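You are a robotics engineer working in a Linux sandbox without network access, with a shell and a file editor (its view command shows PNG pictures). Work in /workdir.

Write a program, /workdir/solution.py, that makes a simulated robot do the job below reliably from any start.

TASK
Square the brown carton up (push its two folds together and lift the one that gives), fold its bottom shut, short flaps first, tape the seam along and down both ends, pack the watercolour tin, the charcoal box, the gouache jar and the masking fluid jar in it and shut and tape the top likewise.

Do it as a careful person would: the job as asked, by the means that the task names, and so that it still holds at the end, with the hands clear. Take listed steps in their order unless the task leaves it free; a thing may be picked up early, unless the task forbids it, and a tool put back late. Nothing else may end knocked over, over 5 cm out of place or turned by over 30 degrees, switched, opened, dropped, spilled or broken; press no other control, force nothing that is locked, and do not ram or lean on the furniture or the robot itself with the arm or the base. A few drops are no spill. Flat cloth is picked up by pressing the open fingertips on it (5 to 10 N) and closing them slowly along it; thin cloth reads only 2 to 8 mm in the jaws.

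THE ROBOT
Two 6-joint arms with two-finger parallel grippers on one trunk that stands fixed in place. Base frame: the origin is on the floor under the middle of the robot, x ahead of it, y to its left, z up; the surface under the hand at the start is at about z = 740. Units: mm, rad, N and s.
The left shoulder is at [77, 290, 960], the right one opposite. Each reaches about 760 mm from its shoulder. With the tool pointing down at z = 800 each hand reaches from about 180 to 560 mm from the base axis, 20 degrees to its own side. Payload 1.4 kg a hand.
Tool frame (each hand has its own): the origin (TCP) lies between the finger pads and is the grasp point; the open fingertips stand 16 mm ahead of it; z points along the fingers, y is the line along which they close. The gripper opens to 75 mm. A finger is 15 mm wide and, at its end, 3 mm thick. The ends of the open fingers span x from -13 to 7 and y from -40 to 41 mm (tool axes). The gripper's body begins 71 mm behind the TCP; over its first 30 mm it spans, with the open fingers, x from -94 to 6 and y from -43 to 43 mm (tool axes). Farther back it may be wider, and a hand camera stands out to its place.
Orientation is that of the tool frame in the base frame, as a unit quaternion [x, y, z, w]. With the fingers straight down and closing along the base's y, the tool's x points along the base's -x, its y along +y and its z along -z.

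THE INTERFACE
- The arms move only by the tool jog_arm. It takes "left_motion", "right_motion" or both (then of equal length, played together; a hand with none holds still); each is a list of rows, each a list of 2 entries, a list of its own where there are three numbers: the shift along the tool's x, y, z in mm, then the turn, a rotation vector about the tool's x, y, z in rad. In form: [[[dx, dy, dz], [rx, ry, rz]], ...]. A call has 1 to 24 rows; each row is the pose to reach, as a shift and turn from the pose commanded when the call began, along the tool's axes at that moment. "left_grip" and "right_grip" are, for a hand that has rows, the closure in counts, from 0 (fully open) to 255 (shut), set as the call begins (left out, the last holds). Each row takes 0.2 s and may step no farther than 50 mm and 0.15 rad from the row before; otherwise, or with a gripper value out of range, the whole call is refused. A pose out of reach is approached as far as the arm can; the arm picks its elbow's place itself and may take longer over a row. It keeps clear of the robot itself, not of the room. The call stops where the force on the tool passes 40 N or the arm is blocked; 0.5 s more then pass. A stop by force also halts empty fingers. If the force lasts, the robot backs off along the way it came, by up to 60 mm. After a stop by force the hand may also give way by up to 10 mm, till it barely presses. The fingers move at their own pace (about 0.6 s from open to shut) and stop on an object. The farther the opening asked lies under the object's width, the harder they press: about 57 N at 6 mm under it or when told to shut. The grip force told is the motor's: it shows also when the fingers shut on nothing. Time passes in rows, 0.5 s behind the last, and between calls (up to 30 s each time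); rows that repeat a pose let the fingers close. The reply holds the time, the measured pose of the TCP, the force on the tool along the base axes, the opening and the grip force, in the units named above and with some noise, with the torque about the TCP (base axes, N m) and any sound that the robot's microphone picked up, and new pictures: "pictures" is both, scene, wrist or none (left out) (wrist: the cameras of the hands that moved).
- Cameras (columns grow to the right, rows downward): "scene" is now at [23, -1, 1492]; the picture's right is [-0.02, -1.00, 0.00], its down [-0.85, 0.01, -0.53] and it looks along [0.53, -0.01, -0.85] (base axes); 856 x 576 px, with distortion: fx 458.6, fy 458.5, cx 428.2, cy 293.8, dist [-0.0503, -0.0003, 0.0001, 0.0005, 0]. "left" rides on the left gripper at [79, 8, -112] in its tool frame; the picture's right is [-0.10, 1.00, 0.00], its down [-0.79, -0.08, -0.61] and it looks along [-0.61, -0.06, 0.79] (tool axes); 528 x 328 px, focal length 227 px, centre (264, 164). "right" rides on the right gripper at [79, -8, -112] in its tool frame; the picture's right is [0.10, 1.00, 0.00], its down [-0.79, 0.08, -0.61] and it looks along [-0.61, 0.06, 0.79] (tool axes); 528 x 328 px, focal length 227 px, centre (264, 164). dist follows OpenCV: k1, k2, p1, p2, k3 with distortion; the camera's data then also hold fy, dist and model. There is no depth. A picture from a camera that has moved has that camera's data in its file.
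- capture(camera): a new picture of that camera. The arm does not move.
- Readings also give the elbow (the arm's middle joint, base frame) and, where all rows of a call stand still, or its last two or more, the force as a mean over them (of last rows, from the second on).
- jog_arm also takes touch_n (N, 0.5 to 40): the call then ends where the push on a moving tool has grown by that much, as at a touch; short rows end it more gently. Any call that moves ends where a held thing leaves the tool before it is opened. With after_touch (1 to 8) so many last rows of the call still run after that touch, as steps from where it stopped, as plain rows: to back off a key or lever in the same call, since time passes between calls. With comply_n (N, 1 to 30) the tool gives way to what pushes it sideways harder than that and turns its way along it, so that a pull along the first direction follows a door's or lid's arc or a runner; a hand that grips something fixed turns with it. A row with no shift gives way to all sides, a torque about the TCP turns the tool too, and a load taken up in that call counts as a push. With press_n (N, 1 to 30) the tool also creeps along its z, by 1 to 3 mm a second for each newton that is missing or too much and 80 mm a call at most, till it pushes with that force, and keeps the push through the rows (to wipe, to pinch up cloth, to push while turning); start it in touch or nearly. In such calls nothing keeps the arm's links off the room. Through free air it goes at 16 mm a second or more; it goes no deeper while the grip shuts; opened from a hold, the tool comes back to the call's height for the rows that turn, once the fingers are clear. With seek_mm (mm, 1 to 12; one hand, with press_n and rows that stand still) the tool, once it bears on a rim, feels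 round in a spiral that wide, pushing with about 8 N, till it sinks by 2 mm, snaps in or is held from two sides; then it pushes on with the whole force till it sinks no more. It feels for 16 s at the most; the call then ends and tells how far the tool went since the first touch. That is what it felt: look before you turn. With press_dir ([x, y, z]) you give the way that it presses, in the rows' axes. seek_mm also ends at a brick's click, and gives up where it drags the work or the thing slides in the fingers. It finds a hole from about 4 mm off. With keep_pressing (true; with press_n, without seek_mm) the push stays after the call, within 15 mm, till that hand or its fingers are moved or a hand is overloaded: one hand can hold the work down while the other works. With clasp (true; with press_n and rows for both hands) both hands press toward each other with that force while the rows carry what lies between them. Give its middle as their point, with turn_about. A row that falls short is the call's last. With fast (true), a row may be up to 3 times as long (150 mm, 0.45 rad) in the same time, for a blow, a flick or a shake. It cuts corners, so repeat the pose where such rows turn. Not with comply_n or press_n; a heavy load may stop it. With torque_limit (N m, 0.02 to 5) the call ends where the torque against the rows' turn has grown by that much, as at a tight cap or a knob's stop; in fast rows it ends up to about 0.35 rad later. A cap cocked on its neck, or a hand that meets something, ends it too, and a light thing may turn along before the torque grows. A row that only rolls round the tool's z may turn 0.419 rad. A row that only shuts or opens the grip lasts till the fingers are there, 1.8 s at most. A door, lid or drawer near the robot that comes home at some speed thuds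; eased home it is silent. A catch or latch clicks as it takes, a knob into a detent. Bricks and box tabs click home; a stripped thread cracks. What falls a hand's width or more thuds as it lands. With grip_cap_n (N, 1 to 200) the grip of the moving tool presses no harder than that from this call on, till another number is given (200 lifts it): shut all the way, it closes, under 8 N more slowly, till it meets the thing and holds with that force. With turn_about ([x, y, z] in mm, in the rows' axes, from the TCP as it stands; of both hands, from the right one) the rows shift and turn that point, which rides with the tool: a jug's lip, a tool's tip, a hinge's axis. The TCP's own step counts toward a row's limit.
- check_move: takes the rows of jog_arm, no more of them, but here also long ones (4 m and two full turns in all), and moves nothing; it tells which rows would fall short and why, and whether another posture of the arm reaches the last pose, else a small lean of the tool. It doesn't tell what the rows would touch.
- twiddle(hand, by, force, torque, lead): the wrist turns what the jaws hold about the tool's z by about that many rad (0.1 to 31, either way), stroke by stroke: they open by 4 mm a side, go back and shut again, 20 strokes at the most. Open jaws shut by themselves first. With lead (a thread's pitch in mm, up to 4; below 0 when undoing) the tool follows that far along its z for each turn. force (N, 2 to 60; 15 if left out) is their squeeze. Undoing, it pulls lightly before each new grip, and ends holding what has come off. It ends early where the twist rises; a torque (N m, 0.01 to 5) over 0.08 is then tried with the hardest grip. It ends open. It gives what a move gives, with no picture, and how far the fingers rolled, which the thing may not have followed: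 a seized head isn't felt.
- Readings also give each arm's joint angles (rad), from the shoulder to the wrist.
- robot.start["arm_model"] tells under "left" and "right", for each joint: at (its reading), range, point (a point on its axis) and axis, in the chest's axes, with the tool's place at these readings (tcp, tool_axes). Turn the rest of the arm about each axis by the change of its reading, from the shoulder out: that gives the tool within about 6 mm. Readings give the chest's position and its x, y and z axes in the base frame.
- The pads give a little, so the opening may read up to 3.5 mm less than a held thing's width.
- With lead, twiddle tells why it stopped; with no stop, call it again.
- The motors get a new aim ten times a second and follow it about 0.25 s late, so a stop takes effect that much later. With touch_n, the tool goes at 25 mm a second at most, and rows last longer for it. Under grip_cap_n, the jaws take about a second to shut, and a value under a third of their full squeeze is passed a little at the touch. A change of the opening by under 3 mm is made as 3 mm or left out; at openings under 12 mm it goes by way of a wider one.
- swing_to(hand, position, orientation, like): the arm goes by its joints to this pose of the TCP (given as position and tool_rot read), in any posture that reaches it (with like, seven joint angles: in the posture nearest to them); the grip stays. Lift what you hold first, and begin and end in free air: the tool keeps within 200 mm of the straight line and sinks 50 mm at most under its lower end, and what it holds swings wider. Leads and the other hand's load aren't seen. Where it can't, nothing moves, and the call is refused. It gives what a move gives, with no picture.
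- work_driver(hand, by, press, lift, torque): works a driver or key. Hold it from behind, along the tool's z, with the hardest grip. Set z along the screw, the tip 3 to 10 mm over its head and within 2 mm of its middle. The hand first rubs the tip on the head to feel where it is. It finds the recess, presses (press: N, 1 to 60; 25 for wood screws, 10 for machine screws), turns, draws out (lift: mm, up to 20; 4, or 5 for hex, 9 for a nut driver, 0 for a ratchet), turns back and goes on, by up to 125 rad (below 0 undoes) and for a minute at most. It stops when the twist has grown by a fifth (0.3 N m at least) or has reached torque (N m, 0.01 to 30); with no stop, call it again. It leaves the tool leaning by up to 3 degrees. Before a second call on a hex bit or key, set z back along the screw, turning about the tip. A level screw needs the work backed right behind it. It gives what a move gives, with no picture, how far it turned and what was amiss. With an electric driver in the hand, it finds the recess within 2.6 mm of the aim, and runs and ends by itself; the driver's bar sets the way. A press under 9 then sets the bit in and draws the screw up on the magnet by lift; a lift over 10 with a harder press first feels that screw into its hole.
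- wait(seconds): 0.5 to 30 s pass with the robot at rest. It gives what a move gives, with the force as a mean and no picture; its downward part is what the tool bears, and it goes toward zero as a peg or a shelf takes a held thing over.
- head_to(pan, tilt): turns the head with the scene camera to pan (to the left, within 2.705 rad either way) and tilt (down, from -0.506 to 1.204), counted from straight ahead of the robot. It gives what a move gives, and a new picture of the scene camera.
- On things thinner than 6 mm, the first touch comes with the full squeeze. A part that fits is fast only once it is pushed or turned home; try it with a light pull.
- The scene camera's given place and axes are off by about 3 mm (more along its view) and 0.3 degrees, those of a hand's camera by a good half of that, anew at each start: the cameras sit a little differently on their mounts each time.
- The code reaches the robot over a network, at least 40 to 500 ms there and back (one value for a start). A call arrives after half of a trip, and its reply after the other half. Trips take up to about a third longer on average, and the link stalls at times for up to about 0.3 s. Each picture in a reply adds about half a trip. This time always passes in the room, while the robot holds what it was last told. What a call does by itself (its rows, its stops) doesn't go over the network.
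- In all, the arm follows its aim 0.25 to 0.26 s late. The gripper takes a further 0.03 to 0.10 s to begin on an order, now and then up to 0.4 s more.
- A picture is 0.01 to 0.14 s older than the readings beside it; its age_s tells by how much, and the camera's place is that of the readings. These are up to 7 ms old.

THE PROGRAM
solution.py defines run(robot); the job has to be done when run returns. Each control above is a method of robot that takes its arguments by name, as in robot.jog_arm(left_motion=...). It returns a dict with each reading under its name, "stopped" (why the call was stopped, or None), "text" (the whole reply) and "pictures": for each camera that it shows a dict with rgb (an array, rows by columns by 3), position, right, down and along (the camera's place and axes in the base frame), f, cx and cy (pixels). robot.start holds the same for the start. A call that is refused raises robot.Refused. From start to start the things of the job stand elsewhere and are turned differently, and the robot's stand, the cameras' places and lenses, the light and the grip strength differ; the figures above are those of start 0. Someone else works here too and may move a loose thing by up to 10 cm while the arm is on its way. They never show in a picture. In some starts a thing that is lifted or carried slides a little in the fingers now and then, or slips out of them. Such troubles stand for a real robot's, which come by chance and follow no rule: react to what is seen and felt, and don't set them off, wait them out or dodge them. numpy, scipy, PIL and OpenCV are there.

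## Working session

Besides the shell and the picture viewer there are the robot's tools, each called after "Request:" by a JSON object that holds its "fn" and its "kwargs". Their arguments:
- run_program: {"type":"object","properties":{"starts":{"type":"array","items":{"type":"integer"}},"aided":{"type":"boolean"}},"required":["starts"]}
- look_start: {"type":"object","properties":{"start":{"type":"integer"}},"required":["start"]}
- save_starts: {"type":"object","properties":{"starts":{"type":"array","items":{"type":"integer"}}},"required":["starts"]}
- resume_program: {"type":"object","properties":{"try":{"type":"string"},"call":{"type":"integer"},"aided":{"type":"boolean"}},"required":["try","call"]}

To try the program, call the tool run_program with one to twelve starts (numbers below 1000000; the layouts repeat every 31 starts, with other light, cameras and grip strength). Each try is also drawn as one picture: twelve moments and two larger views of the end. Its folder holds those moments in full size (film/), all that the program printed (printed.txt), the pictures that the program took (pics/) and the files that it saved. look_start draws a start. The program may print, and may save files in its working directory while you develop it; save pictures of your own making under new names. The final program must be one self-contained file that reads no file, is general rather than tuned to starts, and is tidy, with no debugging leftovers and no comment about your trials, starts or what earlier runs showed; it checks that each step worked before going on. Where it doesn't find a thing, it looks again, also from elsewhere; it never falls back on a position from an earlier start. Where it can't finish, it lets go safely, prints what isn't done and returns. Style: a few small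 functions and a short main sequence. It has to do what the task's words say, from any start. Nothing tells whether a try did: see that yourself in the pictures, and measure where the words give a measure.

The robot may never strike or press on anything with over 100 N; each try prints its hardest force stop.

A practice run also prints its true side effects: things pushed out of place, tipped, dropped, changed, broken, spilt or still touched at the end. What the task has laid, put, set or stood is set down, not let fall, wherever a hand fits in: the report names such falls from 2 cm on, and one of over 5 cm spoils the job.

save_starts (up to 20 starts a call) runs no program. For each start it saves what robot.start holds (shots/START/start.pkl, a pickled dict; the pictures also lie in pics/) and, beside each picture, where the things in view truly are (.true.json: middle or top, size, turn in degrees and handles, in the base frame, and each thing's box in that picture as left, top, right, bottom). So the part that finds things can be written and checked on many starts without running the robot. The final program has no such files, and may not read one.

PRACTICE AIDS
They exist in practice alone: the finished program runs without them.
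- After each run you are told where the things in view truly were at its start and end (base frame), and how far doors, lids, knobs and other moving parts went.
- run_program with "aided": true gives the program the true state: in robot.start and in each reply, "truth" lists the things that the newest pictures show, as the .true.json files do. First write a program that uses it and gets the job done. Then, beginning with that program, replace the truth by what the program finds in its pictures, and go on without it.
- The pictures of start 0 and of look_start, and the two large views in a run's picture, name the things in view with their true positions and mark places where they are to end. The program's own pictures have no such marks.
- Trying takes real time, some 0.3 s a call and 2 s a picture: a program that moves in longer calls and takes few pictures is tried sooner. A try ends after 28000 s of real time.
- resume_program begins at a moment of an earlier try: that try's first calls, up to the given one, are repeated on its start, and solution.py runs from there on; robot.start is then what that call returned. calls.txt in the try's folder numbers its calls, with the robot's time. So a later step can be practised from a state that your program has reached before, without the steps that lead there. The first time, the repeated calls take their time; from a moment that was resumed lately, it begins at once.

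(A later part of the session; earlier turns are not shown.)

```bash
cd /workdir; cat src/a_math.py src/b_arm.py src/c_rig.py
```

```text
import itertools

import cv2
import numpy as np
from scipy.spatial.transform import Rotation

TABLE = 740.0
X, Y, UP = np.eye(3)


class Trouble(Exception):
    """A step did not go as it should."""


# ---------------------------------------------------------------- poses (4 x 4, mm)

def unit(v):
    return np.asarray(v, float) / np.linalg.norm(v)


def shift(x=0.0, y=0.0, z=0.0):
    T = np.eye(4)
    T[:3, 3] = x, y, z
    return T


def spin(axis, angle):
    """Turn about a coordinate axis, in rad; an array of angles gives an array of poses."""
    c, s = np.cos(angle), np.sin(angle)
    i, j = (axis + 1) % 3, (axis + 2) % 3
    T = np.zeros(np.shape(angle) + (4, 4))
    T[..., axis, axis] = T[..., 3, 3] = 1
    T[..., i, i] = T[..., j, j] = c
    T[..., j, i], T[..., i, j] = s, -s
    return T


def Rx(degrees):
    return spin(0, np.radians(degrees))


def Ry(degrees):
    return spin(1, np.radians(degrees))


def Rz(degrees):
    return spin(2, np.radians(degrees))


def sin(degrees):
    return np.sin(np.radians(degrees))


def cos(degrees):
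    return np.cos(np.radians(degrees))


def turn(vector):
    T = np.eye(4)
    T[:3, :3] = Rotation.from_rotvec(vector).as_matrix()
    return T


def turn_of(T):
    return Rotation.from_matrix(T[:3, :3]).as_rotvec()


def pointing(z, x=None, y=None):
    """Orientation with the given z axis, and its x (or y) axis as near as can be to the given one."""
    z = unit(z)
    x = np.cross(y, z) if x is None else np.asarray(x, float)
    x = unit(x - z * (x @ z))
    T = np.eye(4)
    T[:3, :3] = np.column_stack([x, np.cross(z, x), z])
    return T


def heading(azimuth, pitch):
    """Direction with this azimuth, pitched down."""
    return np.array([cos(pitch) * cos(azimuth), cos(pitch) * sin(azimuth), -sin(pitch)])


def lean(ahead, left, x=-X):
    """Orientation that points down, and by these angles ahead and to the left."""
    return pointing([sin(ahead) / cos(ahead), sin(left) / cos(left), -1], x=x)


def fingertip(frame, point, orientation, contact=(0, 0, 16)):
    """The tool's pose that puts a point of the fingers at a point of a frame."""
    return frame @ shift(*point) @ orientation @ shift(*np.negative(contact))


def at(T, points):
    return np.asarray(points, float) @ T[:3, :3].T + T[:3, 3]


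def inv(T):
    return np.linalg.inv(T)


def up(T, height):
    return shift(z=height) @ T


def blend(A, B, s):
    T = A @ turn(s * turn_of(inv(A) @ B))
    T[:3, 3] = A[:3, 3] + s * (B[:3, 3] - A[:3, 3])
    return T


def apart(A, B):
    """Distance (mm) and angle (rad) between two poses."""
    return np.linalg.norm(A[:3, 3] - B[:3, 3]), np.linalg.norm(turn_of(inv(A) @ B))


def spot(x, y, yaw=0.0):
    """A frame on the table."""
    return shift(x, y, TABLE) @ Rz(yaw)


def yaw_of(T):
    return np.degrees(np.arctan2(T[1, 0], T[0, 0]))


def wrap(angle, period=360):
    return (angle + period / 2) % period - period / 2


class Box:
    """A block given by a frame and its extent along that frame's axes."""

    def __init__(self, frame, xs, ys, zs):
        self.frame, self.span = frame, np.sort([xs, ys, zs]).astype(float)

    def corners(self):
        return at(self.frame, list(itertools.product(*self.span)))

    def distance(self, points):
        local = (points - self.frame[:3, 3]) @ self.frame[:3, :3]
        out = np.maximum(self.span[:, 0] - local, local - self.span[:, 1])
        return np.linalg.norm(np.maximum(out, 0), axis=-1) + np.minimum(out.max(-1), 0)


# ---------------------------------------------------------------- the arms

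LIMITS = np.array([[-2.583, 3.019], [-1.535, 2.059], [0.3, 3.054], [-1.535, 1.535], [0.035, 3.106], [-2.059, 2.059]])
STIFFNESS = np.array([80, 80, 80, 10, 10, 10.0])
FRICTION = np.array([5, 20, 14, 11, 9, 10]) * 1e-3
TIP = np.array([0, 0, 14.0])
ASIDE = np.array([-1.05, 0.15, 1.55, 1.2, 1.571, 0.0])


def links(side, q):
    """Frames of the six joints and of the tool. side is +1 for the left arm, -1 for the right."""
    q = np.moveaxis(np.asarray(q, float), -1, 0)
    steps = [shift(60, 300 * side, 960) @ spin(2, -side * q[0]), shift(20) @ spin(1, q[1]),
             shift(z=264) @ spin(1, q[2] - np.pi / 2), shift(245, 0, 60) @ spin(1, q[3]),
             shift(74) @ spin(2, side * (q[4] - np.pi / 2)), spin(0, -side * q[5]), Ry(90) @ shift(44, 0, 166.3)]
    return list(itertools.accumulate(steps, np.matmul))


def joints(side, T):
    """Joint angles for a tool pose, or None where the arm is too short."""
    wrist = at(T, [-44, 0, -166.3]) - [60, 300 * side, 960]
    yaw = np.arctan2(wrist[1], wrist[0])
    M = spin(2, -yaw) @ T @ Ry(-90)
    swing, pitch = np.arcsin(np.clip(M[1, 0], -1, 1)), np.arctan2(-M[2, 0], M[0, 0])
    N = spin(2, -swing) @ spin(1, -pitch) @ M
    r, h = np.hypot(*wrist[:2]) - 20 - 74 * np.cos(pitch), wrist[2] + 74 * np.sin(pitch)
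    fore = np.hypot(245, 60)
    c = (r * r + h * h - 264 ** 2 - fore ** 2) / (2 * 264 * fore)
    if abs(c) > 1:
        return None
    bend = np.arccos(c)
    q1 = np.arctan2(r, h) - np.arctan2(fore * np.sin(bend), 264 + fore * c)
    q2 = bend + np.arctan2(60, 245)
    return np.array([-side * yaw, q1, q2, pitch - q1 - q2 + np.pi / 2, np.pi / 2 + side * swing,
                     -side * np.arctan2(N[2, 1], N[1, 1])])


def torques(side, q, force, point):
    """Joint torques (N m) that go with a force at a point given in the tool's frame."""
    frames = links(side, q)
    axes = [-side * UP, Y, Y, Y, side * UP, -side * X]
    where = at(frames[-1], point)
    return np.array([F[:3, :3] @ a @ np.cross(where - F[:3, 3], force) for F, a in zip(frames, axes)]) / 1000


class Arm:
    """One arm: maps true poses to commands, allowing for its calibration, friction and softness."""

    def __init__(self, name):
        self.name, self.side = name, 1 if name == "left" else -1
        self.offset, self.base = np.zeros(6), np.eye(4)
        self.camera = self.tint = None
        self.point = TIP
        self.held, self.grasp = None, np.eye(4)

    def read(self, reply):
        self.q = np.delete(reply[self.name + "_joint angles"], 2)
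        self.width = reply[self.name + "_width"]

    def anchor(self):
        """Take the measured pose as the commanded one, as the robot does after a stop."""
        self.command, self.want, self.goal = links(self.side, self.q)[-1], self.q, self.pose
        self.sense, self.bias, self.push = np.zeros(6), np.zeros(6), np.zeros(3)

    def frames(self, q):
        return [self.base @ F for F in links(self.side, q + self.offset)]

    @property
    def pose(self):
        return self.frames(self.q)[-1]

    def solve(self, T):
        q = joints(self.side, inv(self.base) @ T)
        return None if q is None else q - self.offset

    def slack(self, T):
        """How far (rad) a pose keeps from the joints' limits; negative if it is out of reach."""
        q = self.solve(T)
        return -1.0 if q is None else min((q - LIMITS[:, 0]).min(), (LIMITS[:, 1] - q).min())

    def aim(self, T):
        """The pose to command next so that the tool gets to T, pushing as told."""
        if self.slack(T) < -0.06:
            raise Trouble(f"the {self.name} hand can't reach {T[:3, 3].round()}")
        q = self.solve(T)
        self.sense = np.clip(self.sense + (q - self.want) / 0.003, -1, 1)
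        self.bias = self.bias * np.exp(-np.abs(q - self.want) / 0.15)
        self.want, self.goal = q, T
        torque = torques(self.side, q, self.push, self.point)
        if self.held:
            torque += torques(self.side, q, self.held.weight * UP, at(inv(self.grasp), self.held.middle))
        q = q + self.bias + FRICTION * self.sense + torque / STIFFNESS
        q = np.clip(q, LIMITS[:, 0] + 0.004, LIMITS[:, 1] - 0.004)
        return links(self.side, q)[-1]

    def correct(self):
        error = self.want - self.q
        large = np.abs(error) > np.array([2, 2, 2, 4, 4, 6]) * 1e-3
        self.sense = np.where(large, np.sign(error), self.sense)
        self.bias = self.bias + error * large

    def balls(self, q):
        """Centres and radii of balls that cover the arm, the hand and its load."""
        w, s = self.width / 2, self.side
        finger = [(-3, w + 3, 8, 10), (-9, w + 6, -12, 16), (-18, w + 9, -36, 24), (-18, w + 6, -64, 26),
                  (-64, w + 6, -68, 28), (-72, 22, -80, 24)]
        hand = finger + [(x, -y, z, r) for x, y, z, r in finger]
        hand += [(*at(inv(self.grasp), ball[:3]), ball[3]) for ball in (self.held.bulk if self.held else [])]
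        hand += [(-44, 0, -115, 35), (-44, 0, -165, 35), (10, 0, -108, 16), (45, 0, -114, 16), (90, 8 * s, -120, 23)]
        parts = {1: [(0, 0, z, 45) for z in (0, 70, 140, 200, 264)],
                 2: [(x, 0, 60, 42) for x in (30, 90, 145, 195, 245)],
                 3: [(74, 0, 66, 42), (20, 0, 50, 36)], 6: hand}
        frames = self.frames(q)
        centres = [np.array(b)[:, :3] @ np.swapaxes(frames[i][..., :3, :3], -1, -2) + frames[i][..., None, :3, 3]
                   for i, b in parts.items()]
        return np.concatenate(centres, -2), np.concatenate([np.array(b)[:, 3] for b in parts.values()])

    def clearance(self, q, boxes, other=None, other_q=None):
        """Least distance from the boxes and from the other arm, for each of the postures."""
        centres, radii = self.balls(q)
        gaps = [(box.distance(centres[..., 3:, :]) - radii[3:]).min(-1) for box in boxes]
        if other:
            theirs, sizes = other.balls(other.q if other_q is None else other_q)
            between = np.linalg.norm(centres[..., :, None, :] - theirs[..., None, :, :], axis=-1)
            gaps.append((between - radii[:, None] - sizes).min((-1, -2)))
        return np.min(gaps, 0)


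def line(postures, step=0.05):
    """Closely spaced postures along straight lines through the given ones."""
    legs = [np.linspace(a, b, 2 + int(np.abs((b - a) * [1.5, 1.5, 1.5, 1, 1, 0.6]).max() / step))[1:]
            for a, b in zip(postures, postures[1:])]
    return np.vstack([postures[0], *legs])


def plan(arm, goal, boxes, other, margin=22):
    """A way in joint space that keeps clear of the boxes and the other arm."""
    start = arm.want
    ends = arm.clearance(np.array([start, goal]), boxes, other)

    def free(way):
        q = line(way)
        need = np.minimum(margin, np.minimum(ends[0] - 2 + 25 * np.linalg.norm(q - start, axis=1),
                                             ends[1] - 2 + 25 * np.linalg.norm(q - goal, axis=1)))
        return all((arm.clearance(q[k], boxes, other) >= need[k]).all() for k in (np.s_[2::5], np.s_[:]))

    def retreats(q):
        T = arm.frames(q)[-1]
        poses = [up(T @ shift(z=-back), rise) for back, rise in ((0, 60), (60, 0), (40, 80), (0, 140))]
        return [[]] + [[arm.solve(P)] for P in poses if arm.slack(P) > 0]

    random = np.random.default_rng(0)
    middles = [[]] + [[np.clip(start + (goal - start) * random.random() + random.normal(0, spread, 6),
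                               LIMITS[:, 0] + 0.1, LIMITS[:, 1] - 0.1)] for spread in np.linspace(0.1, 0.7, 60)]
    ways = [[start, *a, *m, *b, goal] for a in retreats(start) if free([start, *a, *a[:1], start])
            for b in retreats(goal) if free([goal, *b, *b[:1], goal]) for m in middles]
    for way in sorted(ways, key=lambda w: np.linalg.norm(np.diff(w, axis=0), axis=1).sum()):
        if free(way):
            return line(way)
    raise Trouble(f"no free way for the {arm.name} hand")


# ---------------------------------------------------------------- moving

def spaced(ways, step, angle):
    """Fill in poses so that no hand's step is longer than given; all ways end up equally long."""
    count = max(map(len, ways.values()))
    ways = {arm: way + way[-1:] * (count - len(way)) for arm, way in ways.items()}
    rows = {arm: [] for arm in ways}
    for i in range(count - 1):
        parts = max(max(np.divide(apart(*way[i:i + 2]), (step, angle))) for way in ways.values())
        parts = max(1, int(np.ceil(parts - 1e-6)))
        for arm, way in ways.items():
            rows[arm] += [blend(way[i], way[i + 1], (j + 1) / parts) for j in range(parts)]
    return rows


class Rig:
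    """The robot with its two arms, and what is known of the room."""

    def __init__(self, robot):
        self.robot, self.heard = robot, []
        self.left, self.right = self.arms = Arm("left"), Arm("right")
        self.fixed = [Box(np.eye(4), (-100, 1500), (-1500, 1500), (0, TABLE)),
                      Box(np.eye(4), (-200, 160), (-215, 215), (0, 885)),
                      Box(np.eye(4), (-100, -10), (-70, 70), (0, 1600)),
                      *(Box(np.eye(4), (0, 115), (235 * side, 365 * side), (0, 1000)) for side in (1, -1))]
        self.things, self.head, self.tint = the_things(), np.eye(4), None
        self.front = self.left_edge = self.back = self.work = self.gun_home = None
        self.known = set()
        for arm in self.arms:
            arm.read(robot.start)
            arm.anchor()
            arm.camera = inv(arm.pose) @ camera_of(robot.start["pictures"][arm.name])

    @property
    def carton(self):
        return self.things["carton"]

    @property
    def gun(self):
        return self.things["tape gun"]

    def both(self, value):
        """A value for each arm, given as a function of its side."""
        return {arm: value(arm.side) for arm in self.arms}

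    def other(self, arm):
        return self.right if arm is self.left else self.left

    def boxes(self, but=()):
        return self.fixed + [box for name in sorted(self.known - set(but)) for box in self.things[name].boxes()]

    def call(self, control, **arguments):
        reply = getattr(self.robot, control)(**arguments)
        self.heard += [sound.strip() for sound in (reply.get("heard") or "").split(",") if sound]
        if "left_width" in reply:
            for arm in self.arms:
                arm.read(reply)
        return reply

    def look(self, arm=None):
        """A view from a hand's camera, or from the head's."""
        name = arm.name if arm else "scene"
        picture = self.call("capture", camera=name)["pictures"][name]
        camera = arm.pose @ arm.camera if arm else camera_of(picture) @ self.head
        view = View(picture, camera, self.arms, (arm or self).tint)
        (arm or self).tint = view.tint
        return view

    def send(self, commands, grips=None, **options):
        rows = spaced({arm: [arm.command] + way for arm, way in commands.items()}, 49, 0.148)
        for arm, width in (grips or {}).items():
            options[arm.name + "_grip"] = round(255 * (1 - width / 75))
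        for first in range(0, max(map(len, rows.values())), 24):
            for arm, way in rows.items():
                steps = [inv(arm.command) @ T for T in way[first:first + 24]]
                options[arm.name + "_motion"] = [[T[:3, 3].tolist(), turn_of(T).tolist()] for T in steps]
                arm.command = way[first:first + 24][-1]
            reply = self.call("jog_arm", **options)
            why = reply["stopped"] or next((key for key in reply if "out of reach" in key or "short" in key), None)
            if why:
                for arm in rows:
                    arm.anchor()
                raise Trouble(f"a move ended early: {why}")

    def move(self, ways, push=None, step=25, angle=0.09, hold=1, settle=0, grips=None):
        """Straight lines through the poses (one, or a list) of each arm, while its push goes over to the given one."""
        ways = spaced({arm: [arm.goal] + (way if isinstance(way, list) else [way]) for arm, way in ways.items()},
                      step, angle)
        changes = {arm: (push or {}).get(arm, arm.push) - arm.push for arm in ways}
        count = max(max(len(ways[arm]), int(np.linalg.norm(changes[arm]) / 4)) for arm in ways)
        commands = {arm: [] for arm in ways}
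        for arm, way in ways.items():
            for T in way + way[-1:] * (count - len(way)):
                arm.push = arm.push + changes[arm] / count
                commands[arm].append(arm.aim(T))
        self.send({arm: way + way[-1:] * hold for arm, way in commands.items()}, grips)
        for _ in range(settle):
            for arm in ways:
                arm.correct()
            self.send({arm: [arm.aim(arm.goal)] * 2 for arm in ways})

    def relax(self, ways, **options):
        """Move on, and stop pushing."""
        self.move(ways, dict.fromkeys(ways, np.zeros(3)), **options)

    def grip(self, widths):
        self.move({arm: arm.goal for arm in widths}, hold=3, grips=widths)

    def travel(self, goals, grips=None, **options):
        """Go through free air to a pose or a posture for each arm, round whatever is in the way."""
        postures = {}
        for arm, goal in goals.items():
            if goal.ndim == 2 and arm.slack(goal) < -0.06:
                raise Trouble(f"the {arm.name} hand can't reach {goal[:3, 3].round()}")
            postures[arm] = arm.solve(goal) if goal.ndim == 2 else goal
            arm.push, arm.width = np.zeros(3), max(arm.width, (grips or {}).get(arm, 0))
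        if len(goals) == 2:
            ways = {arm: plan(arm, q, self.boxes(), None) for arm, q in postures.items()}
            count = max(map(len, ways.values()))
            ways = {arm: way[np.linspace(0, len(way) - 1, count).round().astype(int)] for arm, way in ways.items()}
            gaps = self.left.clearance(ways[self.left], [], self.right, ways[self.right])
            if gaps.min() >= min(22, gaps[0] - 2, gaps[-1] - 2):
                return self.follow(ways, grips=grips, **options)
        for arm in sorted(goals, key=lambda a: -a.clearance(postures[a], [], self.other(a))):
            grip = {arm: grips[arm]} if arm in (grips or {}) else None
            self.follow({arm: plan(arm, postures[arm], self.boxes(), self.other(arm))}, grips=grip, **options)

    def follow(self, ways, **options):
        poses = {arm: arm.frames(way)[-1] for arm, way in ways.items()}
        count, kept = max(map(len, ways.values())), [0]
        for i in range(1, count - 1):
            if any(max(np.divide(apart(way[kept[-1]], way[i + 1]), (44, 0.13))) > 1 for way in poses.values()):
                kept.append(i)
        self.move({arm: list(way[kept[1:] + [-1]]) for arm, way in poses.items()}, None, 46, 0.14, **options)
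```

```bash
cd /workdir; cat src/d_view.py src/e_things.py
```

```text
# ---------------------------------------------------------------- seeing

def camera_of(picture):
    T = shift(*picture["position"])
    T[:3, :3] = np.column_stack([picture["right"], picture["down"], picture["along"]])
    return T


class View:
    """A picture, with its camera's pose and its colours as seen against the table's."""

    def __init__(self, picture, camera, arms, tint=None):
        self.lens = {key: picture[key] for key in ("f", "fy", "cx", "cy", "dist") if picture.get(key) is not None}
        self.camera = camera
        red, green, blue = np.moveaxis(np.log(cv2.GaussianBlur(np.float32(picture["rgb"]), (0, 0), 0.6) + 6), -1, 0)
        warm, greenish = red - blue, green - (red + blue) / 2
        self.hidden = np.zeros(warm.shape, np.uint8)
        for arm in arms:
            self.hide(*arm.balls(arm.q))
        self.tint = self.table_tint(warm, greenish) if tint is None else tint
        warm, greenish, light = warm - self.tint[0], greenish - self.tint[1], (red + green + blue) / 3
        light = light - np.median(light)
        self.colours = {"card": np.clip((warm - 0.16) / 0.4, 0, 1) * (greenish > -0.12),
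                        "tape": np.clip((warm - 0.85) / 0.3, 0, 1),
                        "not blue": np.clip(warm, -0.6, 0.1) / 0.8 + light / 2,
                        "light": light / 0.9,
                        "paper": light / 0.6 + np.clip(warm, 0, 0.25) / 0.4,
                        "yellow": np.clip((greenish - 0.12) / 0.25, 0, 1),
                        "pink": np.clip((-greenish - 0.04) / 0.12, 0, 1) * (warm < 0.95),
                        "red": np.clip((-greenish - 0.05) / 0.3, 0, 1)}

    def table_tint(self, warm, greenish):
        points = np.stack([*np.mgrid[380:600:10, -600:120:10], np.full((22, 72), TABLE)], -1)
        pixels = self.project(points)[self.visible(self.project(points))]
        warm, greenish = self.sample(warm, pixels), self.sample(greenish, pixels)
        bare = warm < np.percentile(warm, 30)
        return np.median(warm[bare]), np.median(greenish[bare])

    def project(self, points, camera=None):
        local = at(inv(self.camera if camera is None else camera), points)
        depth = np.maximum(local[..., 2], 10)
        x, y = np.clip(local[..., 0] / depth, -20, 20), np.clip(local[..., 1] / depth, -20, 20)
        k1, k2, p1, p2, k3 = self.lens.get("dist", np.zeros(5))
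        r = np.minimum(x * x + y * y, 2.5)
        gain = 1 + r * (k1 + r * (k2 + r * k3))
        x, y = x * gain + 2 * p1 * x * y + p2 * (r + 2 * x * x), y * gain + p1 * (r + 2 * y * y) + 2 * p2 * x * y
        f = self.lens["f"]
        return np.stack([self.lens["cx"] + f * x, self.lens["cy"] + self.lens.get("fy", f) * y], -1) - 0.5

    def hide(self, centres, radii):
        around = np.array([(cos(a), sin(a), 0) for a in range(0, 360, 30)])
        for centre, radius in zip(centres, radii):
            sight = centre - self.camera[:3, 3]
            if sight @ self.camera[:3, 2] > radius + 5:
                rim = centre + 1.1 * radius * at(pointing(sight, x=self.camera[:3, 0]), around)
                cv2.fillConvexPoly(self.hidden, cv2.convexHull(np.int32(self.project(rim))), 1)

    @staticmethod
    def sample(image, pixels):
        grid = np.float32(pixels).reshape(len(pixels), -1, 2)
        values = cv2.remap(image, grid, None, cv2.INTER_LINEAR, borderMode=cv2.BORDER_REPLICATE)
        return values.reshape(pixels.shape[:-1])

    def visible(self, pixels):
        inside = ((pixels > 2) & (pixels < np.array(self.hidden.shape[::-1]) - 3)).all(-1)
        return inside & (self.sample(self.hidden, pixels) == 0)

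    def plan_view(self, colour, xs, ys, height):
        """The colour as it lies on a level plane (rows along x), and where that is in sight."""
        points = np.stack(np.broadcast_arrays(xs[:, None], ys[None], height), -1)
        pixels = self.project(points)
        return self.sample(self.colours[colour], pixels), self.visible(pixels)


def outline(view, camera, parts):
    """Places on the silhouette of convex parts: two corners' numbers, a share between them, the outward normal."""
    first, hulls, places = 0, [], []
    for part in parts:
        pixels = np.float32(view.project(part, camera))
        order = cv2.convexHull(pixels, returnPoints=False)[:, 0]
        along = np.roll(pixels[order], -1, 0) - pixels[order]
        lengths = np.linalg.norm(along, axis=1) + 1e-6
        normals = along[:, ::-1] * [1, -1] / lengths[:, None]
        hulls.append((normals, (normals * pixels[order]).sum(1)))
        for i, j, length, normal in zip(order, np.roll(order, -1), lengths, normals):
            count = int(min(length / 5 + (0.6 if len(part) > 8 else 0), 30))
            places += [(first + i, first + j, (k + 0.5) / count, *normal) for k in range(count)]
        first += len(part)
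    places = np.array(places).reshape(-1, 5)
    outside = view.project(points_at(parts, places), camera) + 1.5 * places[:, 3:]
    covered = np.any([(outside @ normals.T < offsets).all(1) for normals, offsets in hulls], 0)
    return places[~covered]


def points_at(parts, places):
    corners, share = np.vstack(parts), places[:, 2:3]
    return corners[places[:, 0].astype(int)] * (1 - share) + corners[places[:, 1].astype(int)] * share


def edges(view, camera, parts, colour, reach):
    """Seek the colour's edge near the silhouette. Gives the places in sight, the edge's pixels and where it shows."""
    places = outline(view, camera, parts)
    pixels = view.project(points_at(parts, places), camera)
    if len(places):
        seen = view.visible(pixels)
        places, pixels = places[seen], pixels[seen]
    if not len(places):
        return places, pixels, np.zeros(0, bool)
    offsets = np.arange(-reach - 2.5, reach + 2.6, 0.5)
    profile = view.sample(view.colours[colour], pixels[:, None] + offsets[:, None] * places[:, None, 3:])
    step = sum(profile[:, 5 - k:-5 - k] - profile[:, 5 + k:profile.shape[1] - 5 + k] for k in (2, 3, 4)) / 3
    offsets = offsets[5:-5]
    best = (np.minimum(step, 1.5) - 0.3 * np.abs(offsets) / reach).argmax(1)
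    weights = np.maximum(step, 0) ** 3 * (np.abs(offsets - offsets[best, None]) <= 2) + 1e-9
    found = pixels + ((weights * offsets).sum(1) / weights.sum(1))[:, None] * places[:, 3:]
    return places, found, (step[np.arange(len(best)), best] > 0.4) & view.visible(found)


def fit(scene, guess, spread, reaches, start=None):
    """Adjust numbers till silhouettes lie on their edges. scene(numbers) lists (view, camera, parts, colour).

    Gives the numbers and, for each entry of the scene, how many places match and how many are in sight."""
    guess, spread = np.array(guess, float), np.array(spread, float)
    numbers, free = np.array(guess if start is None else start), np.flatnonzero(spread)
    for reach in reaches:
        matches = [edges(*entry, reach) for entry in scene(numbers)]

        def misses(values):
            return [((view.project(points_at(parts, places[good]), camera) - found[good]) * places[good, 3:]).sum(1)
                    for (view, camera, parts, _), (places, found, good) in zip(scene(values), matches)]

        miss = np.concatenate(misses(numbers))
        slopes = np.array([np.concatenate(misses(numbers + 0.01 * spread[i] * (np.arange(len(guess)) == i))) - miss
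                           for i in free]).T / 0.01
        change = np.zeros(len(free))
        for scale in np.geomspace(reach, max(0.7, reach / 8), 6):
            weighted = slopes.T * 0.25 / (1 + ((miss + slopes @ change) / scale) ** 2)
            change = np.linalg.solve(weighted @ slopes + np.eye(len(free)),
                                     -weighted @ miss - (numbers - guess)[free] / spread[free])
        numbers[free] += change * spread[free]
    return numbers, [((np.abs(m) < 2).sum(), len(match[0])) for m, match in zip(misses(numbers), matches)]


def table_edges(view):
    """The x of the table's front edge and the y of its left edge."""
    def first_line(xs, ys, axis):
        maps = [view.plan_view(colour, xs, ys, TABLE)[0] for colour in ("light", "paper")]
        steps = sum(np.abs(np.take(m, range(3, m.shape[axis]), axis) - np.take(m, range(m.shape[axis] - 3), axis))
                    for m in maps)
        lines = np.percentile(steps, 35, axis=1 - axis)
        first = np.argmax(lines > 0.12 + 2 * np.median(lines[:20]))
        return (xs, ys)[axis][first + 2 + lines[first:first + 4].argmax()]

    front = first_line(np.arange(440, 130, -2.0), np.arange(-640, 90, 5.0), 0)
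    return front, first_line(np.arange(front + 20, front + 560, 5.0), np.arange(60, 480, 2.0), 1)


def clutter_edge(view, front, start):
    """The y, to the right of a start, at which the wooden things on the table begin."""
    ys = np.arange(start, start - 200, -4.0)
    wood = view.plan_view("card", np.arange(front + 60, front + 380, 4.0), ys, TABLE)[0] > 0.5
    return ys[np.argmax(np.r_[wood.mean(0)[:-1] > 0.12, True])]


def search(view, thing, yaws, low, high):
    """Slide and turn the thing's silhouette between two corners on the table; gives the best x, y and yaw."""
    eye, cell = view.camera[:3, 3], thing.blur / 2
    state = thing.state.copy()
    level = np.vstack(thing.parts(state))[:, 2].mean()
    stencils = []
    for state[2] in yaws:
        stencils.append([((eye + (p - eye) * ((level - eye[2]) / (p[:, 2:] - eye[2])))[:, :2] - state[:2]) / cell
                         for p in thing.parts(state)])
    half = int(min(max(np.abs(np.vstack(s)).max() for s in stencils), 200)) + 6
    xs, ys = (np.arange(a - half * cell, b + (half + 1) * cell, cell) for a, b in zip(low, high))
    image, seen = view.plan_view(thing.colour, xs, ys, level)
    filled = cv2.GaussianBlur(image * seen, (0, 0), 4) / (cv2.GaussianBlur(np.float32(seen), (0, 0), 4) + 1e-3)
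    image = np.where(seen, image, filled)
    best = []
    for yaw, polygons in zip(yaws, stencils):
        mask = np.zeros((2 * half + 1,) * 2, np.float32)
        for polygon in polygons:
            cv2.fillConvexPoly(mask, cv2.convexHull(np.int32((polygon[:, ::-1] + half) * 16)), 1, shift=4)
        mask -= cv2.GaussianBlur(mask, (0, 0), 2)
        score = cv2.matchTemplate(image, mask / np.abs(mask).sum(), cv2.TM_CCORR)
        i, j = np.unravel_index(score.argmax(), score.shape)
        best.append((score[i, j], xs[i + half], ys[j + half], yaw))
    return max(best)[1:]


# ---------------------------------------------------------------- the things on the table

def ring(x, y, z, radius):
    return np.array([(x + radius * cos(a), y + radius * sin(a), z) for a in range(0, 360, 20)])


def patch(xs, ys, z):
    return np.array([(x, y, z) for x in xs for y in ys], float)


class Thing:
    """Something on the table: its state begins with x, y and yaw; its marks are convex parts of one colour."""

    def __init__(self, colour, marks, blocks, period, blur):
        self.colour, self.marks, self.blocks, self.period, self.blur = colour, marks, blocks, period, blur
        self.state, self.level = np.array([450.0, -100, 0]), 0
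        self.spread = [20, 20, 10 if period else 0]

    @property
    def frame(self):
        return up(spot(*self.state[:3]), self.level)

    def expect(self, frame):
        self.state = np.r_[frame[:2, 3], yaw_of(frame), self.state[3:]]

    def parts(self, state):
        return [at(up(spot(*state[:3]), self.level), mark) for mark in self.marks]

    def boxes(self):
        return [Box(self.frame, *block) for block in self.blocks]


class Item(Thing):
    """A thing to pack. Its length lies along its x; a jar has no period."""

    def __init__(self, length, width, height, colour, label=None):
        mark = patch((-label[0] / 2, label[0] / 2), (-label[1] / 2, label[1] / 2), height) if label else None
        marks = [mark] if label else [np.vstack([ring(0, 0, z, 21.3) for z in (height - 13.5, height)])]
        block = (-length / 2, length / 2), (-width / 2, width / 2), (0, height)
        super().__init__(colour, marks, [block], 180 if label else 0, 4)
        self.width, self.height, self.weight, self.middle = width, height, 0.8, (0, 0, height / 2)
        self.rim = patch(np.linspace(-length / 2, length / 2, 5), (-width / 2, width / 2), 5)
        self.bulk = [(x * (length - width) / 2, 0, height / 2, 0.6 * width) for x in (-1, 0, 1)]

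    def ways_to_hold(self):
        """Where fingers may take it: the way they come from, the place along it, and a twist and a tilt."""
        if self.period:
            return [(Rz(azimuth) @ shift(along), abs(along) / 40, twist, tilt) for azimuth in (0, 180)
                    for along in (0, -20, 20, -38, 38) for twist in (0, -14, 14, -28, 28) for tilt in (0, -12, 12)]
        return [(Rz(azimuth), 0, 0, tilt) for azimuth in range(0, 360, 15) for tilt in (0, -12, 12)]


class Gun(Thing):
    """The tape gun. It lies on its side, with the handle toward its -x."""

    ROLLER = np.array([141.5, -50.5, 29])

    def __init__(self):
        handle = Box(np.eye(4), (-151, -24), (-27, -8.5), (11.5, 42.5))
        blocks = ((-20, 92), (-46, 64), (0, 58)), ((-153, -20), (-29, -6), (0, 46)), ((60, 155), (-64, -15), (0, 58))
        super().__init__("red", [ring(36.3, 9.3, 52.5, 36), handle.corners()], blocks, 360, 8)
        self.width, self.height, self.weight, self.middle = 22.5, 39, 3.2, (20, 0, 29)
        self.bulk = [(36 + x, 9 + y, 29, 36) for x in (-20, 20) for y in (-20, 20)]
        self.bulk += [(125, -42, 29, 34), (-60, -17, 27, 20), (-135, -17, 27, 20)]

    def ways_to_hold(self):
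        return [(shift(-72, -17.5), 0, 0, 0), (shift(-52, -17.5), 0.3, 0, 0)]


class Carton(Thing):
    """State: x, y, yaw, the angle between its walls, and how far the flaps at its near or upper end are folded in:
    the short one at +y, the short one at -y, the long one at +x (or on top) and the other long one."""

    LENGTH, WIDTH, FLAP, BOARD = 200, 140, 70, 3.6

    def __init__(self):
        super().__init__("card", [], [], 180, 10)
        self.state = np.array([450.0, -200, 0, 2, 0, 0, 0, 0])
        self.spread = [20, 20, 10, 0, 0, 0, 0, 0]
        self.standing = self.sealed = False

    def middle(self, state):
        """The height of the walls' middle."""
        return (53 if self.sealed else 121) if self.standing else self.WIDTH / 2 * sin(state[3]) + self.BOARD

    @property
    def top(self):
        """A frame in the middle of the standing carton's upper end, as high as that is when shut."""
        return up(self.frame, self.middle(self.state) + 53)

    def panels(self, state):
        """Walls and flaps. Lying, the tube's axis is the carton's x; standing, its z."""
        side = self.WIDTH * np.array([-cos(state[3]), sin(state[3])])
        b = -(side + [self.LENGTH, 0]) / 2
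        a, c, d = b + [self.LENGTH, 0], b + side, -b
        walls = (a, d, 47, state[4]), (c, b, 47, state[5]), (d, c, 51, state[6]), (b, a, 51, state[7])
        half, panels = self.BOARD / 2, []
        for start, end, hinge, fold in walls:
            length = np.linalg.norm(end - start)
            wall = shift(0, *start) @ Rx(np.degrees(np.arctan2(*(end - start)[::-1]))) @ shift(z=-half)
            flap = (0, self.FLAP), (2, length - 2), (-half, half)
            panels += [(wall, (-hinge, hinge), (0, length), (-half, half)),
                       (wall @ shift(-hinge) @ Ry(180 + fold), *flap),
                       (wall @ shift(hinge) @ Ry(-90 * self.sealed), *flap)]
        frame = spot(*state[:3]) @ shift(z=self.middle(state)) @ Ry(90 * self.standing)
        return [Box(frame @ T, *extent) for T, *extent in panels]

    def parts(self, state):
        return [panel.corners() for panel in self.panels(state)]

    def boxes(self):
        return self.panels(self.state)


def the_things():
    return {"carton": Carton(), "tape gun": Gun(),
            "watercolour tin": Item(115, 50, 22, "not blue", (105, 39.5)),
            "charcoal box": Item(110, 36, 26, "light", (100, 28.5)),
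            "gouache jar": Item(45, 45, 42, "yellow"),
            "masking fluid jar": Item(41, 41, 42, "pink")}


ITEMS = "watercolour tin", "charcoal box", "gouache jar", "masking fluid jar"
```

```bash
cd /workdir; cat src/f_find.py src/g_items.py
```

```text
# ---------------------------------------------------------------- finding things

def match(views, thing, guess, spread):
    """Fit a thing to the views; gives its state and the share of its outline that matches."""
    state, counts = fit(lambda x: [(view, view.camera, thing.parts(x), thing.colour) for view in views],
                        guess, spread, (12, 8, 5, 3, 3))
    matched, seen = np.sum(counts, 0)
    whole = len(outline(views[0], views[0].camera, thing.parts(state)))
    return state, matched / max(seen, 0.4 * whole, 8)


def sight(rig, name, views, spread=None, reach=130):
    """Update a thing from the views: where it should be, or else within reach of there."""
    thing = rig.things[name]
    spread = thing.spread if spread is None else spread
    state, share = match(views, thing, thing.state, spread) if name in rig.known else (None, 0)
    if share < 0.8 and reach:
        low = np.maximum(thing.state[:2] - reach, (rig.front, -760))
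        high = np.minimum(thing.state[:2] + reach, (rig.front + 470, rig.left_edge - 10))
        yaws = thing.state[2] + (np.arange(-thing.period / 2, thing.period / 2, 4) if thing.period else np.zeros(1))
        guess = np.r_[search(views[0], thing, yaws, low, high), thing.state[3:]]
        state, share = max((state, share), match(views, thing, guess, spread), key=lambda result: result[1])
    if share < 0.62:
        return False
    thing.state = state
    rig.known.add(name)
    return True


def find(rig, name, spread=None):
    """Look for a thing: from the head, then with the arms out of the way, then from the hands."""
    if not sight(rig, name, [rig.look()], spread):
        rig.travel({arm: ASIDE for arm in rig.arms})
        if not sight(rig, name, [rig.look()], spread, reach=600):
            middle = np.r_[rig.things[name].state[:2], TABLE]
            for arm in rig.arms:
                for posture in outlooks(rig, arm, middle, 2):
                    rig.travel({arm: posture})
                    if sight(rig, name, [rig.look(arm)], spread, reach=300):
                        return rig.things[name]
                rig.travel({arm: ASIDE})
            raise Trouble(f"the {name} can't be found")
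    return rig.things[name]


def approach(rig, name, choose, grips=None, spread=None):
    """Go to the poses that choose() gives first, and look from there; starts anew if the thing has moved."""
    thing = rig.things[name]
    for _ in range(4):
        before, choice = thing.frame, choose()
        widths = grips if isinstance(grips, dict) else {arm: grips for arm in choice[0] if grips is not None}
        rig.travel(choice[0], widths, hold=2)
        views = [rig.look(arm) for arm, goal in choice[0].items() if goal is not ASIDE] + [rig.look()]
        if not sight(rig, name, views, spread, reach=0):
            find(rig, name, spread)
        if max(np.divide(apart(before, thing.frame), (12, 0.15))) < 1:
            return choice
    raise Trouble(f"the {name} doesn't stay where it is seen")


def outlooks(rig, arm, middle, count):
    """Postures, as unlike as can be, in which the hand's camera looks at a point from its own side."""
    random, found = np.random.default_rng(1), []
    for distance in np.linspace(270, 720, 2500):
        way = heading(random.uniform(-110, 30) * arm.side, random.uniform(35, 88))
        eye = shift(*(middle - way * distance)) @ pointing(way, x=np.cross(UP, way))
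        T = eye @ Rz(random.uniform(-100, 100)) @ Rx(-8) @ inv(arm.camera)
        if arm.slack(T) > 0.2 and 850 < T[2, 3] < 1080:
            found.append(arm.solve(T))
    found = np.array(found)
    centres, radii = arm.balls(found)
    own_side = (arm.side * (centres[..., 1] - np.clip(middle[1], -120, 0)) - radii).min(-1) > 15
    found = found[own_side & (arm.clearance(found, rig.boxes()) > 45)][:90]
    chosen = list(found[:1])
    while 0 < len(chosen) < count:
        chosen.append(found[np.linalg.norm(found[:, None] - chosen, axis=2).min(1).argmax()])
    order = [arm.q]
    while chosen:
        order.append(chosen.pop(int(np.linalg.norm(chosen - order[-1], axis=1).argmin())))
    return order[1:]


def face_carton(view, carton):
    """Turn the flat carton's frame so that its +y points to the fold next to the slits in its upper side."""
    def brightness(y):
        strips = [[(x, y + dy, 11) for x in (-105, -90, -75, -60, 60, 75, 90, 105)] for dy in range(-8, 9)]
        return view.sample(view.colours["light"], view.project(at(carton.frame, strips))).mean(1).min()

    carton.state[2] = wrap(carton.state[2] + 180 * (brightness(-33) < brightness(33)))


def survey(rig):
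    """Find the table, the leaflet that stands on it, and the things of the job."""
    rig.travel({arm: ASIDE for arm in rig.arms})
    rig.call("head_to", pan=-0.08, tilt=1.0)
    view = rig.look()
    rig.front, rig.left_edge = table_edges(view)
    leaflet = Thing("paper", [np.vstack([patch([0], (-210, 210), 0), patch([150], (-210, 210), 265)])], [], 360, 10)
    leaflet.state[:2] = rig.front + 400, -200
    sheet = spot(*search(view, leaflet, np.arange(-24, 25, 2), (rig.front + 300, -450), (rig.front + 520, 0)))
    rig.fixed.append(Box(sheet @ Ry(29.5), (-4, 200), (-215, 215), (-10, 310)))
    rig.back = at(sheet, patch([0], (-210, 210), 0))[:, 0].min()
    rig.gun.state[1] = -500
    for name in rig.things:
        if not sight(rig, name, [view], reach=450):
            find(rig, name)
    face_carton(view, rig.carton)
    rig.gun_home = rig.gun.frame
    clutter = clutter_edge(view, rig.front, rig.gun_home[1, 3] - 135)
    rig.fixed.append(Box(np.eye(4), (rig.front + 85, 1200), (-1500, clutter + 15), (0, 930)))
    rig.work = spot(max(410, rig.front + 70), np.clip(rig.gun_home[1, 3] + 420, -125, -40))
    return view


def calibrate(rig, head_view):
    """Fit the arms' joint offsets and the cameras' mounts to views of the things from many postures."""
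    middle, shots = np.r_[rig.carton.state[:2], TABLE], []
    for postures in zip(*(outlooks(rig, arm, middle, 6) for arm in rig.arms)):
        rig.travel(dict(zip(rig.arms, postures)), hold=4)
        shots += [(rig.look(arm), arm, arm.q) for arm in rig.arms]
    things = list(rig.things.values())

    def nudge(x):
        return shift(*x[:3]) @ turn(x[3:])

    def own(x, arm):
        return np.split(x[6:21] if arm is rig.left else x[21:36], (6, 9))

    def scene(x, count):
        cameras = [(head_view, head_view.camera @ nudge(x[:6]))]
        for view, arm, q in shots:
            offset, base, mount = own(x, arm)
            cameras.append((view, shift(*base) @ links(arm.side, q + offset)[-1] @ arm.camera @ nudge(mount)))
        parts = [thing.parts(np.r_[x[36 + 3 * i:39 + 3 * i], thing.state[3:]]) for i, thing in enumerate(things[:count])]
        return [(view, camera, p, thing.colour) for view, camera in cameras for p, thing in zip(parts, things)]

    arm_spread = [0.012, 0.012, 0.015, 0.04, 0.03, 0.05, 10, 4, 3] + [1.5] * 3 + [0.003] * 3
    guess = np.concatenate([np.zeros(36)] + [thing.state[:3] for thing in things])
    spread = np.concatenate([[3, 3, 4] + [0.005] * 3, arm_spread, arm_spread] + [thing.spread[:3] for thing in things])
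    x, _ = fit(lambda x: scene(x, 1), guess, spread * (np.arange(len(guess)) < 39), (40, 28, 18, 10, 6))
    x, counts = fit(lambda x: scene(x, len(things)), guess, spread, (8, 5, 3, 3), x)
    matched, seen = np.sum(counts[::len(things)], 0)
    if matched < 0.8 * seen:
        raise Trouble("the views of the hands and the head don't agree")
    rig.head = rig.head @ nudge(x[:6])
    for arm in rig.arms:
        arm.offset, base, mount = own(x, arm)
        arm.base, arm.camera = shift(*base), arm.camera @ nudge(mount)
        arm.goal = arm.frames(arm.want)[-1]
    for i, thing in enumerate(things):
        thing.state[:3] = x[36 + 3 * i:39 + 3 * i]


# ---------------------------------------------------------------- picking and placing

PITCHES = -15, 0, 12, 24, 34, 42, 48, 52, 56, 60


def lowest(arm, T, width):
    """How far the fingertips, and how far the rest of the hand, reach below the TCP."""
    tips = Box(T, (-13, 7), (-width / 2 - 3, width / 2 + 3), (15, 16))
    rest = [Box(T, (-62, 7), (-width / 2 - 25, width / 2 + 25), (-71, -58)), Box(T, (-94, 6), (-43, 43), (-88, -71)),
            Box(T, (77, 103), (8 * arm.side - 13, 8 * arm.side + 13), (-133, -107))]
    return T[2, 3] - tips.corners()[:, 2].min(), T[2, 3] - min(box.corners()[:, 2].min() for box in rest)


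def grasps(arm, thing):
    """Ways to take a thing, the plainest first: their cost, and the tool's pose in the thing's frame as it shuts
    and once it has shut."""
    found = []
    for (place, cost, twist, tilt), pitch in itertools.product(thing.ways_to_hold(), PITCHES):
        hand = Ry(-pitch) @ pointing(-UP, x=-X)
        turned = place @ Rz(twist) @ hand @ Rx(tilt)
        tips, rest = lowest(arm, turned, 75)
        height = max(tips + 4, rest + 5, thing.height - 14)
        if height - lowest(arm, turned, -thing.width)[0] < thing.height - 12:
            cost += abs(pitch) / 40 + abs(twist) / 12 + abs(tilt) / 10
            found.append((cost, up(turned, height), up(place @ hand, height)))
    return sorted(found, key=lambda way: way[0])


def hover(T, height=60):
    return up(T @ shift(z=-0.4 * height), 0.7 * height)


def room(rig, arm, T, name):
    """How far the open hand keeps from all but the named thing, at a pose and above it; negative if out of reach."""
    poses = T, hover(T)
    if min(map(arm.slack, poses)) < 0.07:
        return -99
    width, arm.width = arm.width, 75
    gap = arm.clearance(np.array([arm.solve(P) for P in poses]), rig.boxes(but=[name])[1:]).min()
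    arm.width = width
    return gap


def free_places(rig, name, keep_off):
    """Places for an item that are clear of all else and of the given boxes, the near and roomy ones first."""
    item = rig.things[name]
    places = np.mgrid[rig.front + 35:660:16, -120:rig.left_edge - 30:12, -90:91:22.5].reshape(3, -1).T
    rims = np.array([at(spot(x, y, item.state[2] + yaw), item.rim) for x, y, yaw in places])
    gaps = [box.distance(rims).min(1) + 5 * (box in keep_off) for box in rig.boxes(but=[name])[1:] + keep_off]
    gaps = np.min(gaps + [14 + np.minimum(rims[..., 0] - rig.front, rig.left_edge - rims[..., 1]).min(1)], 0)
    cost = np.hypot(*(places[:, :2] - item.state[:2]).T) / 200 + np.abs(places[:, 2]) / 150
    cost += np.maximum(places[:, 0] - 520, 0) / 100 - np.minimum(gaps, 45) / 25
    return [(cost[i], spot(*places[i, :2], item.state[2] + places[i, 2])) for i in np.argsort(cost) if gaps[i] > 20]


def best_move(rig, name, places):
    """The hand, the grasp and the one of the places that make the plainest and roomiest move."""
    item, best = rig.things[name], (np.inf,)
    for arm in rig.arms:
        ways = [(cost - min(gap, 12) / 8, shut, held) for cost, shut, held in grasps(arm, item)
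                if (gap := room(rig, arm, item.frame @ shut, name)) > -1]
        for cost, shut, held in sorted(ways, key=lambda way: way[0])[:40]:
            for price, place in places[:600]:
                if cost + price - 1.5 > best[0] - 0.1:
                    break
                gap = room(rig, arm, place @ held, name)
                if gap > -1 and cost + price - min(gap, 12) / 8 < best[0]:
                    best = cost + price - min(gap, 12) / 8, arm, shut, held, place
    if len(best) == 1:
        raise Trouble(f"no hand can move the {name}")
    return best[1:]


def check_hold(arm, name):
    if abs(arm.width - arm.held.width + 1) > 6:
        raise Trouble(f"the {name} isn't in the fingers")


def pick(rig, arm, name, shut, held):
    """From above a thing: go down, shut the fingers on it and lift it."""
    T = rig.things[name].frame @ shut
    rig.move({arm: hover(T, 30)}, settle=1)
    rig.move({arm: T}, step=10)
    rig.grip({arm: 0})
    arm.held, arm.grasp = rig.things[name], held
    check_hold(arm, name)
    rig.known.discard(name)
    rig.move({arm: hover(T, 35)}, step=15)


def put(rig, arm, name, place):
    """Carry the held thing to a place on the table and set it down."""
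    T = place @ arm.grasp
    rig.travel({arm: hover(T, 35)}, settle=1)
    check_hold(arm, name)
    rig.move({arm: T}, step=10)
    arm.held = None
    rig.move({arm: up(T, -1.5)})
    rig.grip({arm: 75})
    rig.move({arm: hover(T)})
    rig.things[name].expect(place)
    rig.known.add(name)


def move_thing(rig, name, places):
    """Put a thing in one of the places that places() lists; gives where it was taken from."""
    def choose():
        arm, shut, held, place = best_move(rig, name, places())
        return {arm: hover(thing.frame @ shut), rig.other(arm): ASIDE}, arm, shut, held, place

    thing = rig.things[name]
    if not any(room(rig, arm, thing.frame @ shut, name) > -1 for arm in rig.arms for _, shut, _ in grasps(arm, thing)):
        pull_near(rig, name)
    _, arm, shut, held, place = approach(rig, name, choose, 75)
    origin = thing.frame
    pick(rig, arm, name, shut, held)
    put(rig, arm, name, place)
    return origin


def clear(rig, zone):
    """Move the items out of the zone, the one with the most room round it first."""
    def inside(name):
        return min(box.distance(at(rig.things[name].frame, rig.things[name].rim)).min() for box in zone) < 10

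    for _ in range(8):
        names = [name for name in ITEMS if name in rig.known and inside(name)]
        if not names:
            return
        name = max(names, key=lambda n: rig.things[n].state[1])
        attempt(rig, move_thing, name, lambda: free_places(rig, name, zone))
    raise Trouble("the items can't be cleared out of the way")


def pressing(rig, arm, name, point, frames):
    """The tool's pose, in a flat thing's frame, for open fingertips to rest on a point of it all along its way."""
    middle = at(frames[len(frames) // 2], point)
    outward = np.degrees(np.arctan2(middle[1] - 300 * arm.side, middle[0] - 60)) - yaw_of(frames[len(frames) // 2])
    for pitch, swerve in itertools.product((15, 25, 35, 43, 50, 56), (0, -20, 20, -40, 40)):
        T = shift(*point) @ Rz(outward + swerve) @ Ry(-pitch) @ pointing(-UP, x=-X) @ shift(-7, 0, -16)
        if all(room(rig, arm, F @ T, name) > 0 for F in frames):
            return T
    raise Trouble(f"the {arm.name} hand can't slide the {name}")


def drag(rig, name, poses, frames):
    """From above: press the fingertips on a flat thing and slide it through the frames."""
    start = rig.things[name].frame
    rig.move({arm: up(start @ T, 3) for arm, T in poses.items()}, step=15)
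    rig.move({arm: start @ T for arm, T in poses.items()}, dict.fromkeys(poses, -6 * UP), hold=2)
    rig.move({arm: [F @ T for F in frames] for arm, T in poses.items()}, step=14, angle=0.06, settle=1)
    rig.relax({arm: hover(frames[-1] @ T) for arm, T in poses.items()})
    rig.things[name].expect(frames[-1])


def pull_near(rig, name):
    """Slide a flat item that no hand can take toward the left shoulder."""
    item, hand = rig.things[name], rig.left

    def choose():
        for _, place in free_places(rig, name, []):
            frames = [blend(item.frame, place, s) for s in np.linspace(0, 1, 8)]
            rims = np.vstack([at(F, item.rim) for F in frames[1:]])
            if (np.hypot(*(place[:2, 3] - (60, 300))) < 500 and apart(place, item.frame)[1] < 0.1
                    and min(box.distance(rims).min() for box in rig.boxes(but=[name])[1:]) > 8):
                T = pressing(rig, hand, name, (0, 0, item.height), frames)
                return {hand: hover(item.frame @ T), rig.right: ASIDE}, {hand: T}, frames
        raise Trouble(f"the {name} can't be slid within reach")

    if not item.period:
        raise Trouble(f"no hand reaches the {name}")
    drag(rig, name, *approach(rig, name, choose, 20)[1:])
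    find(rig, name)
```

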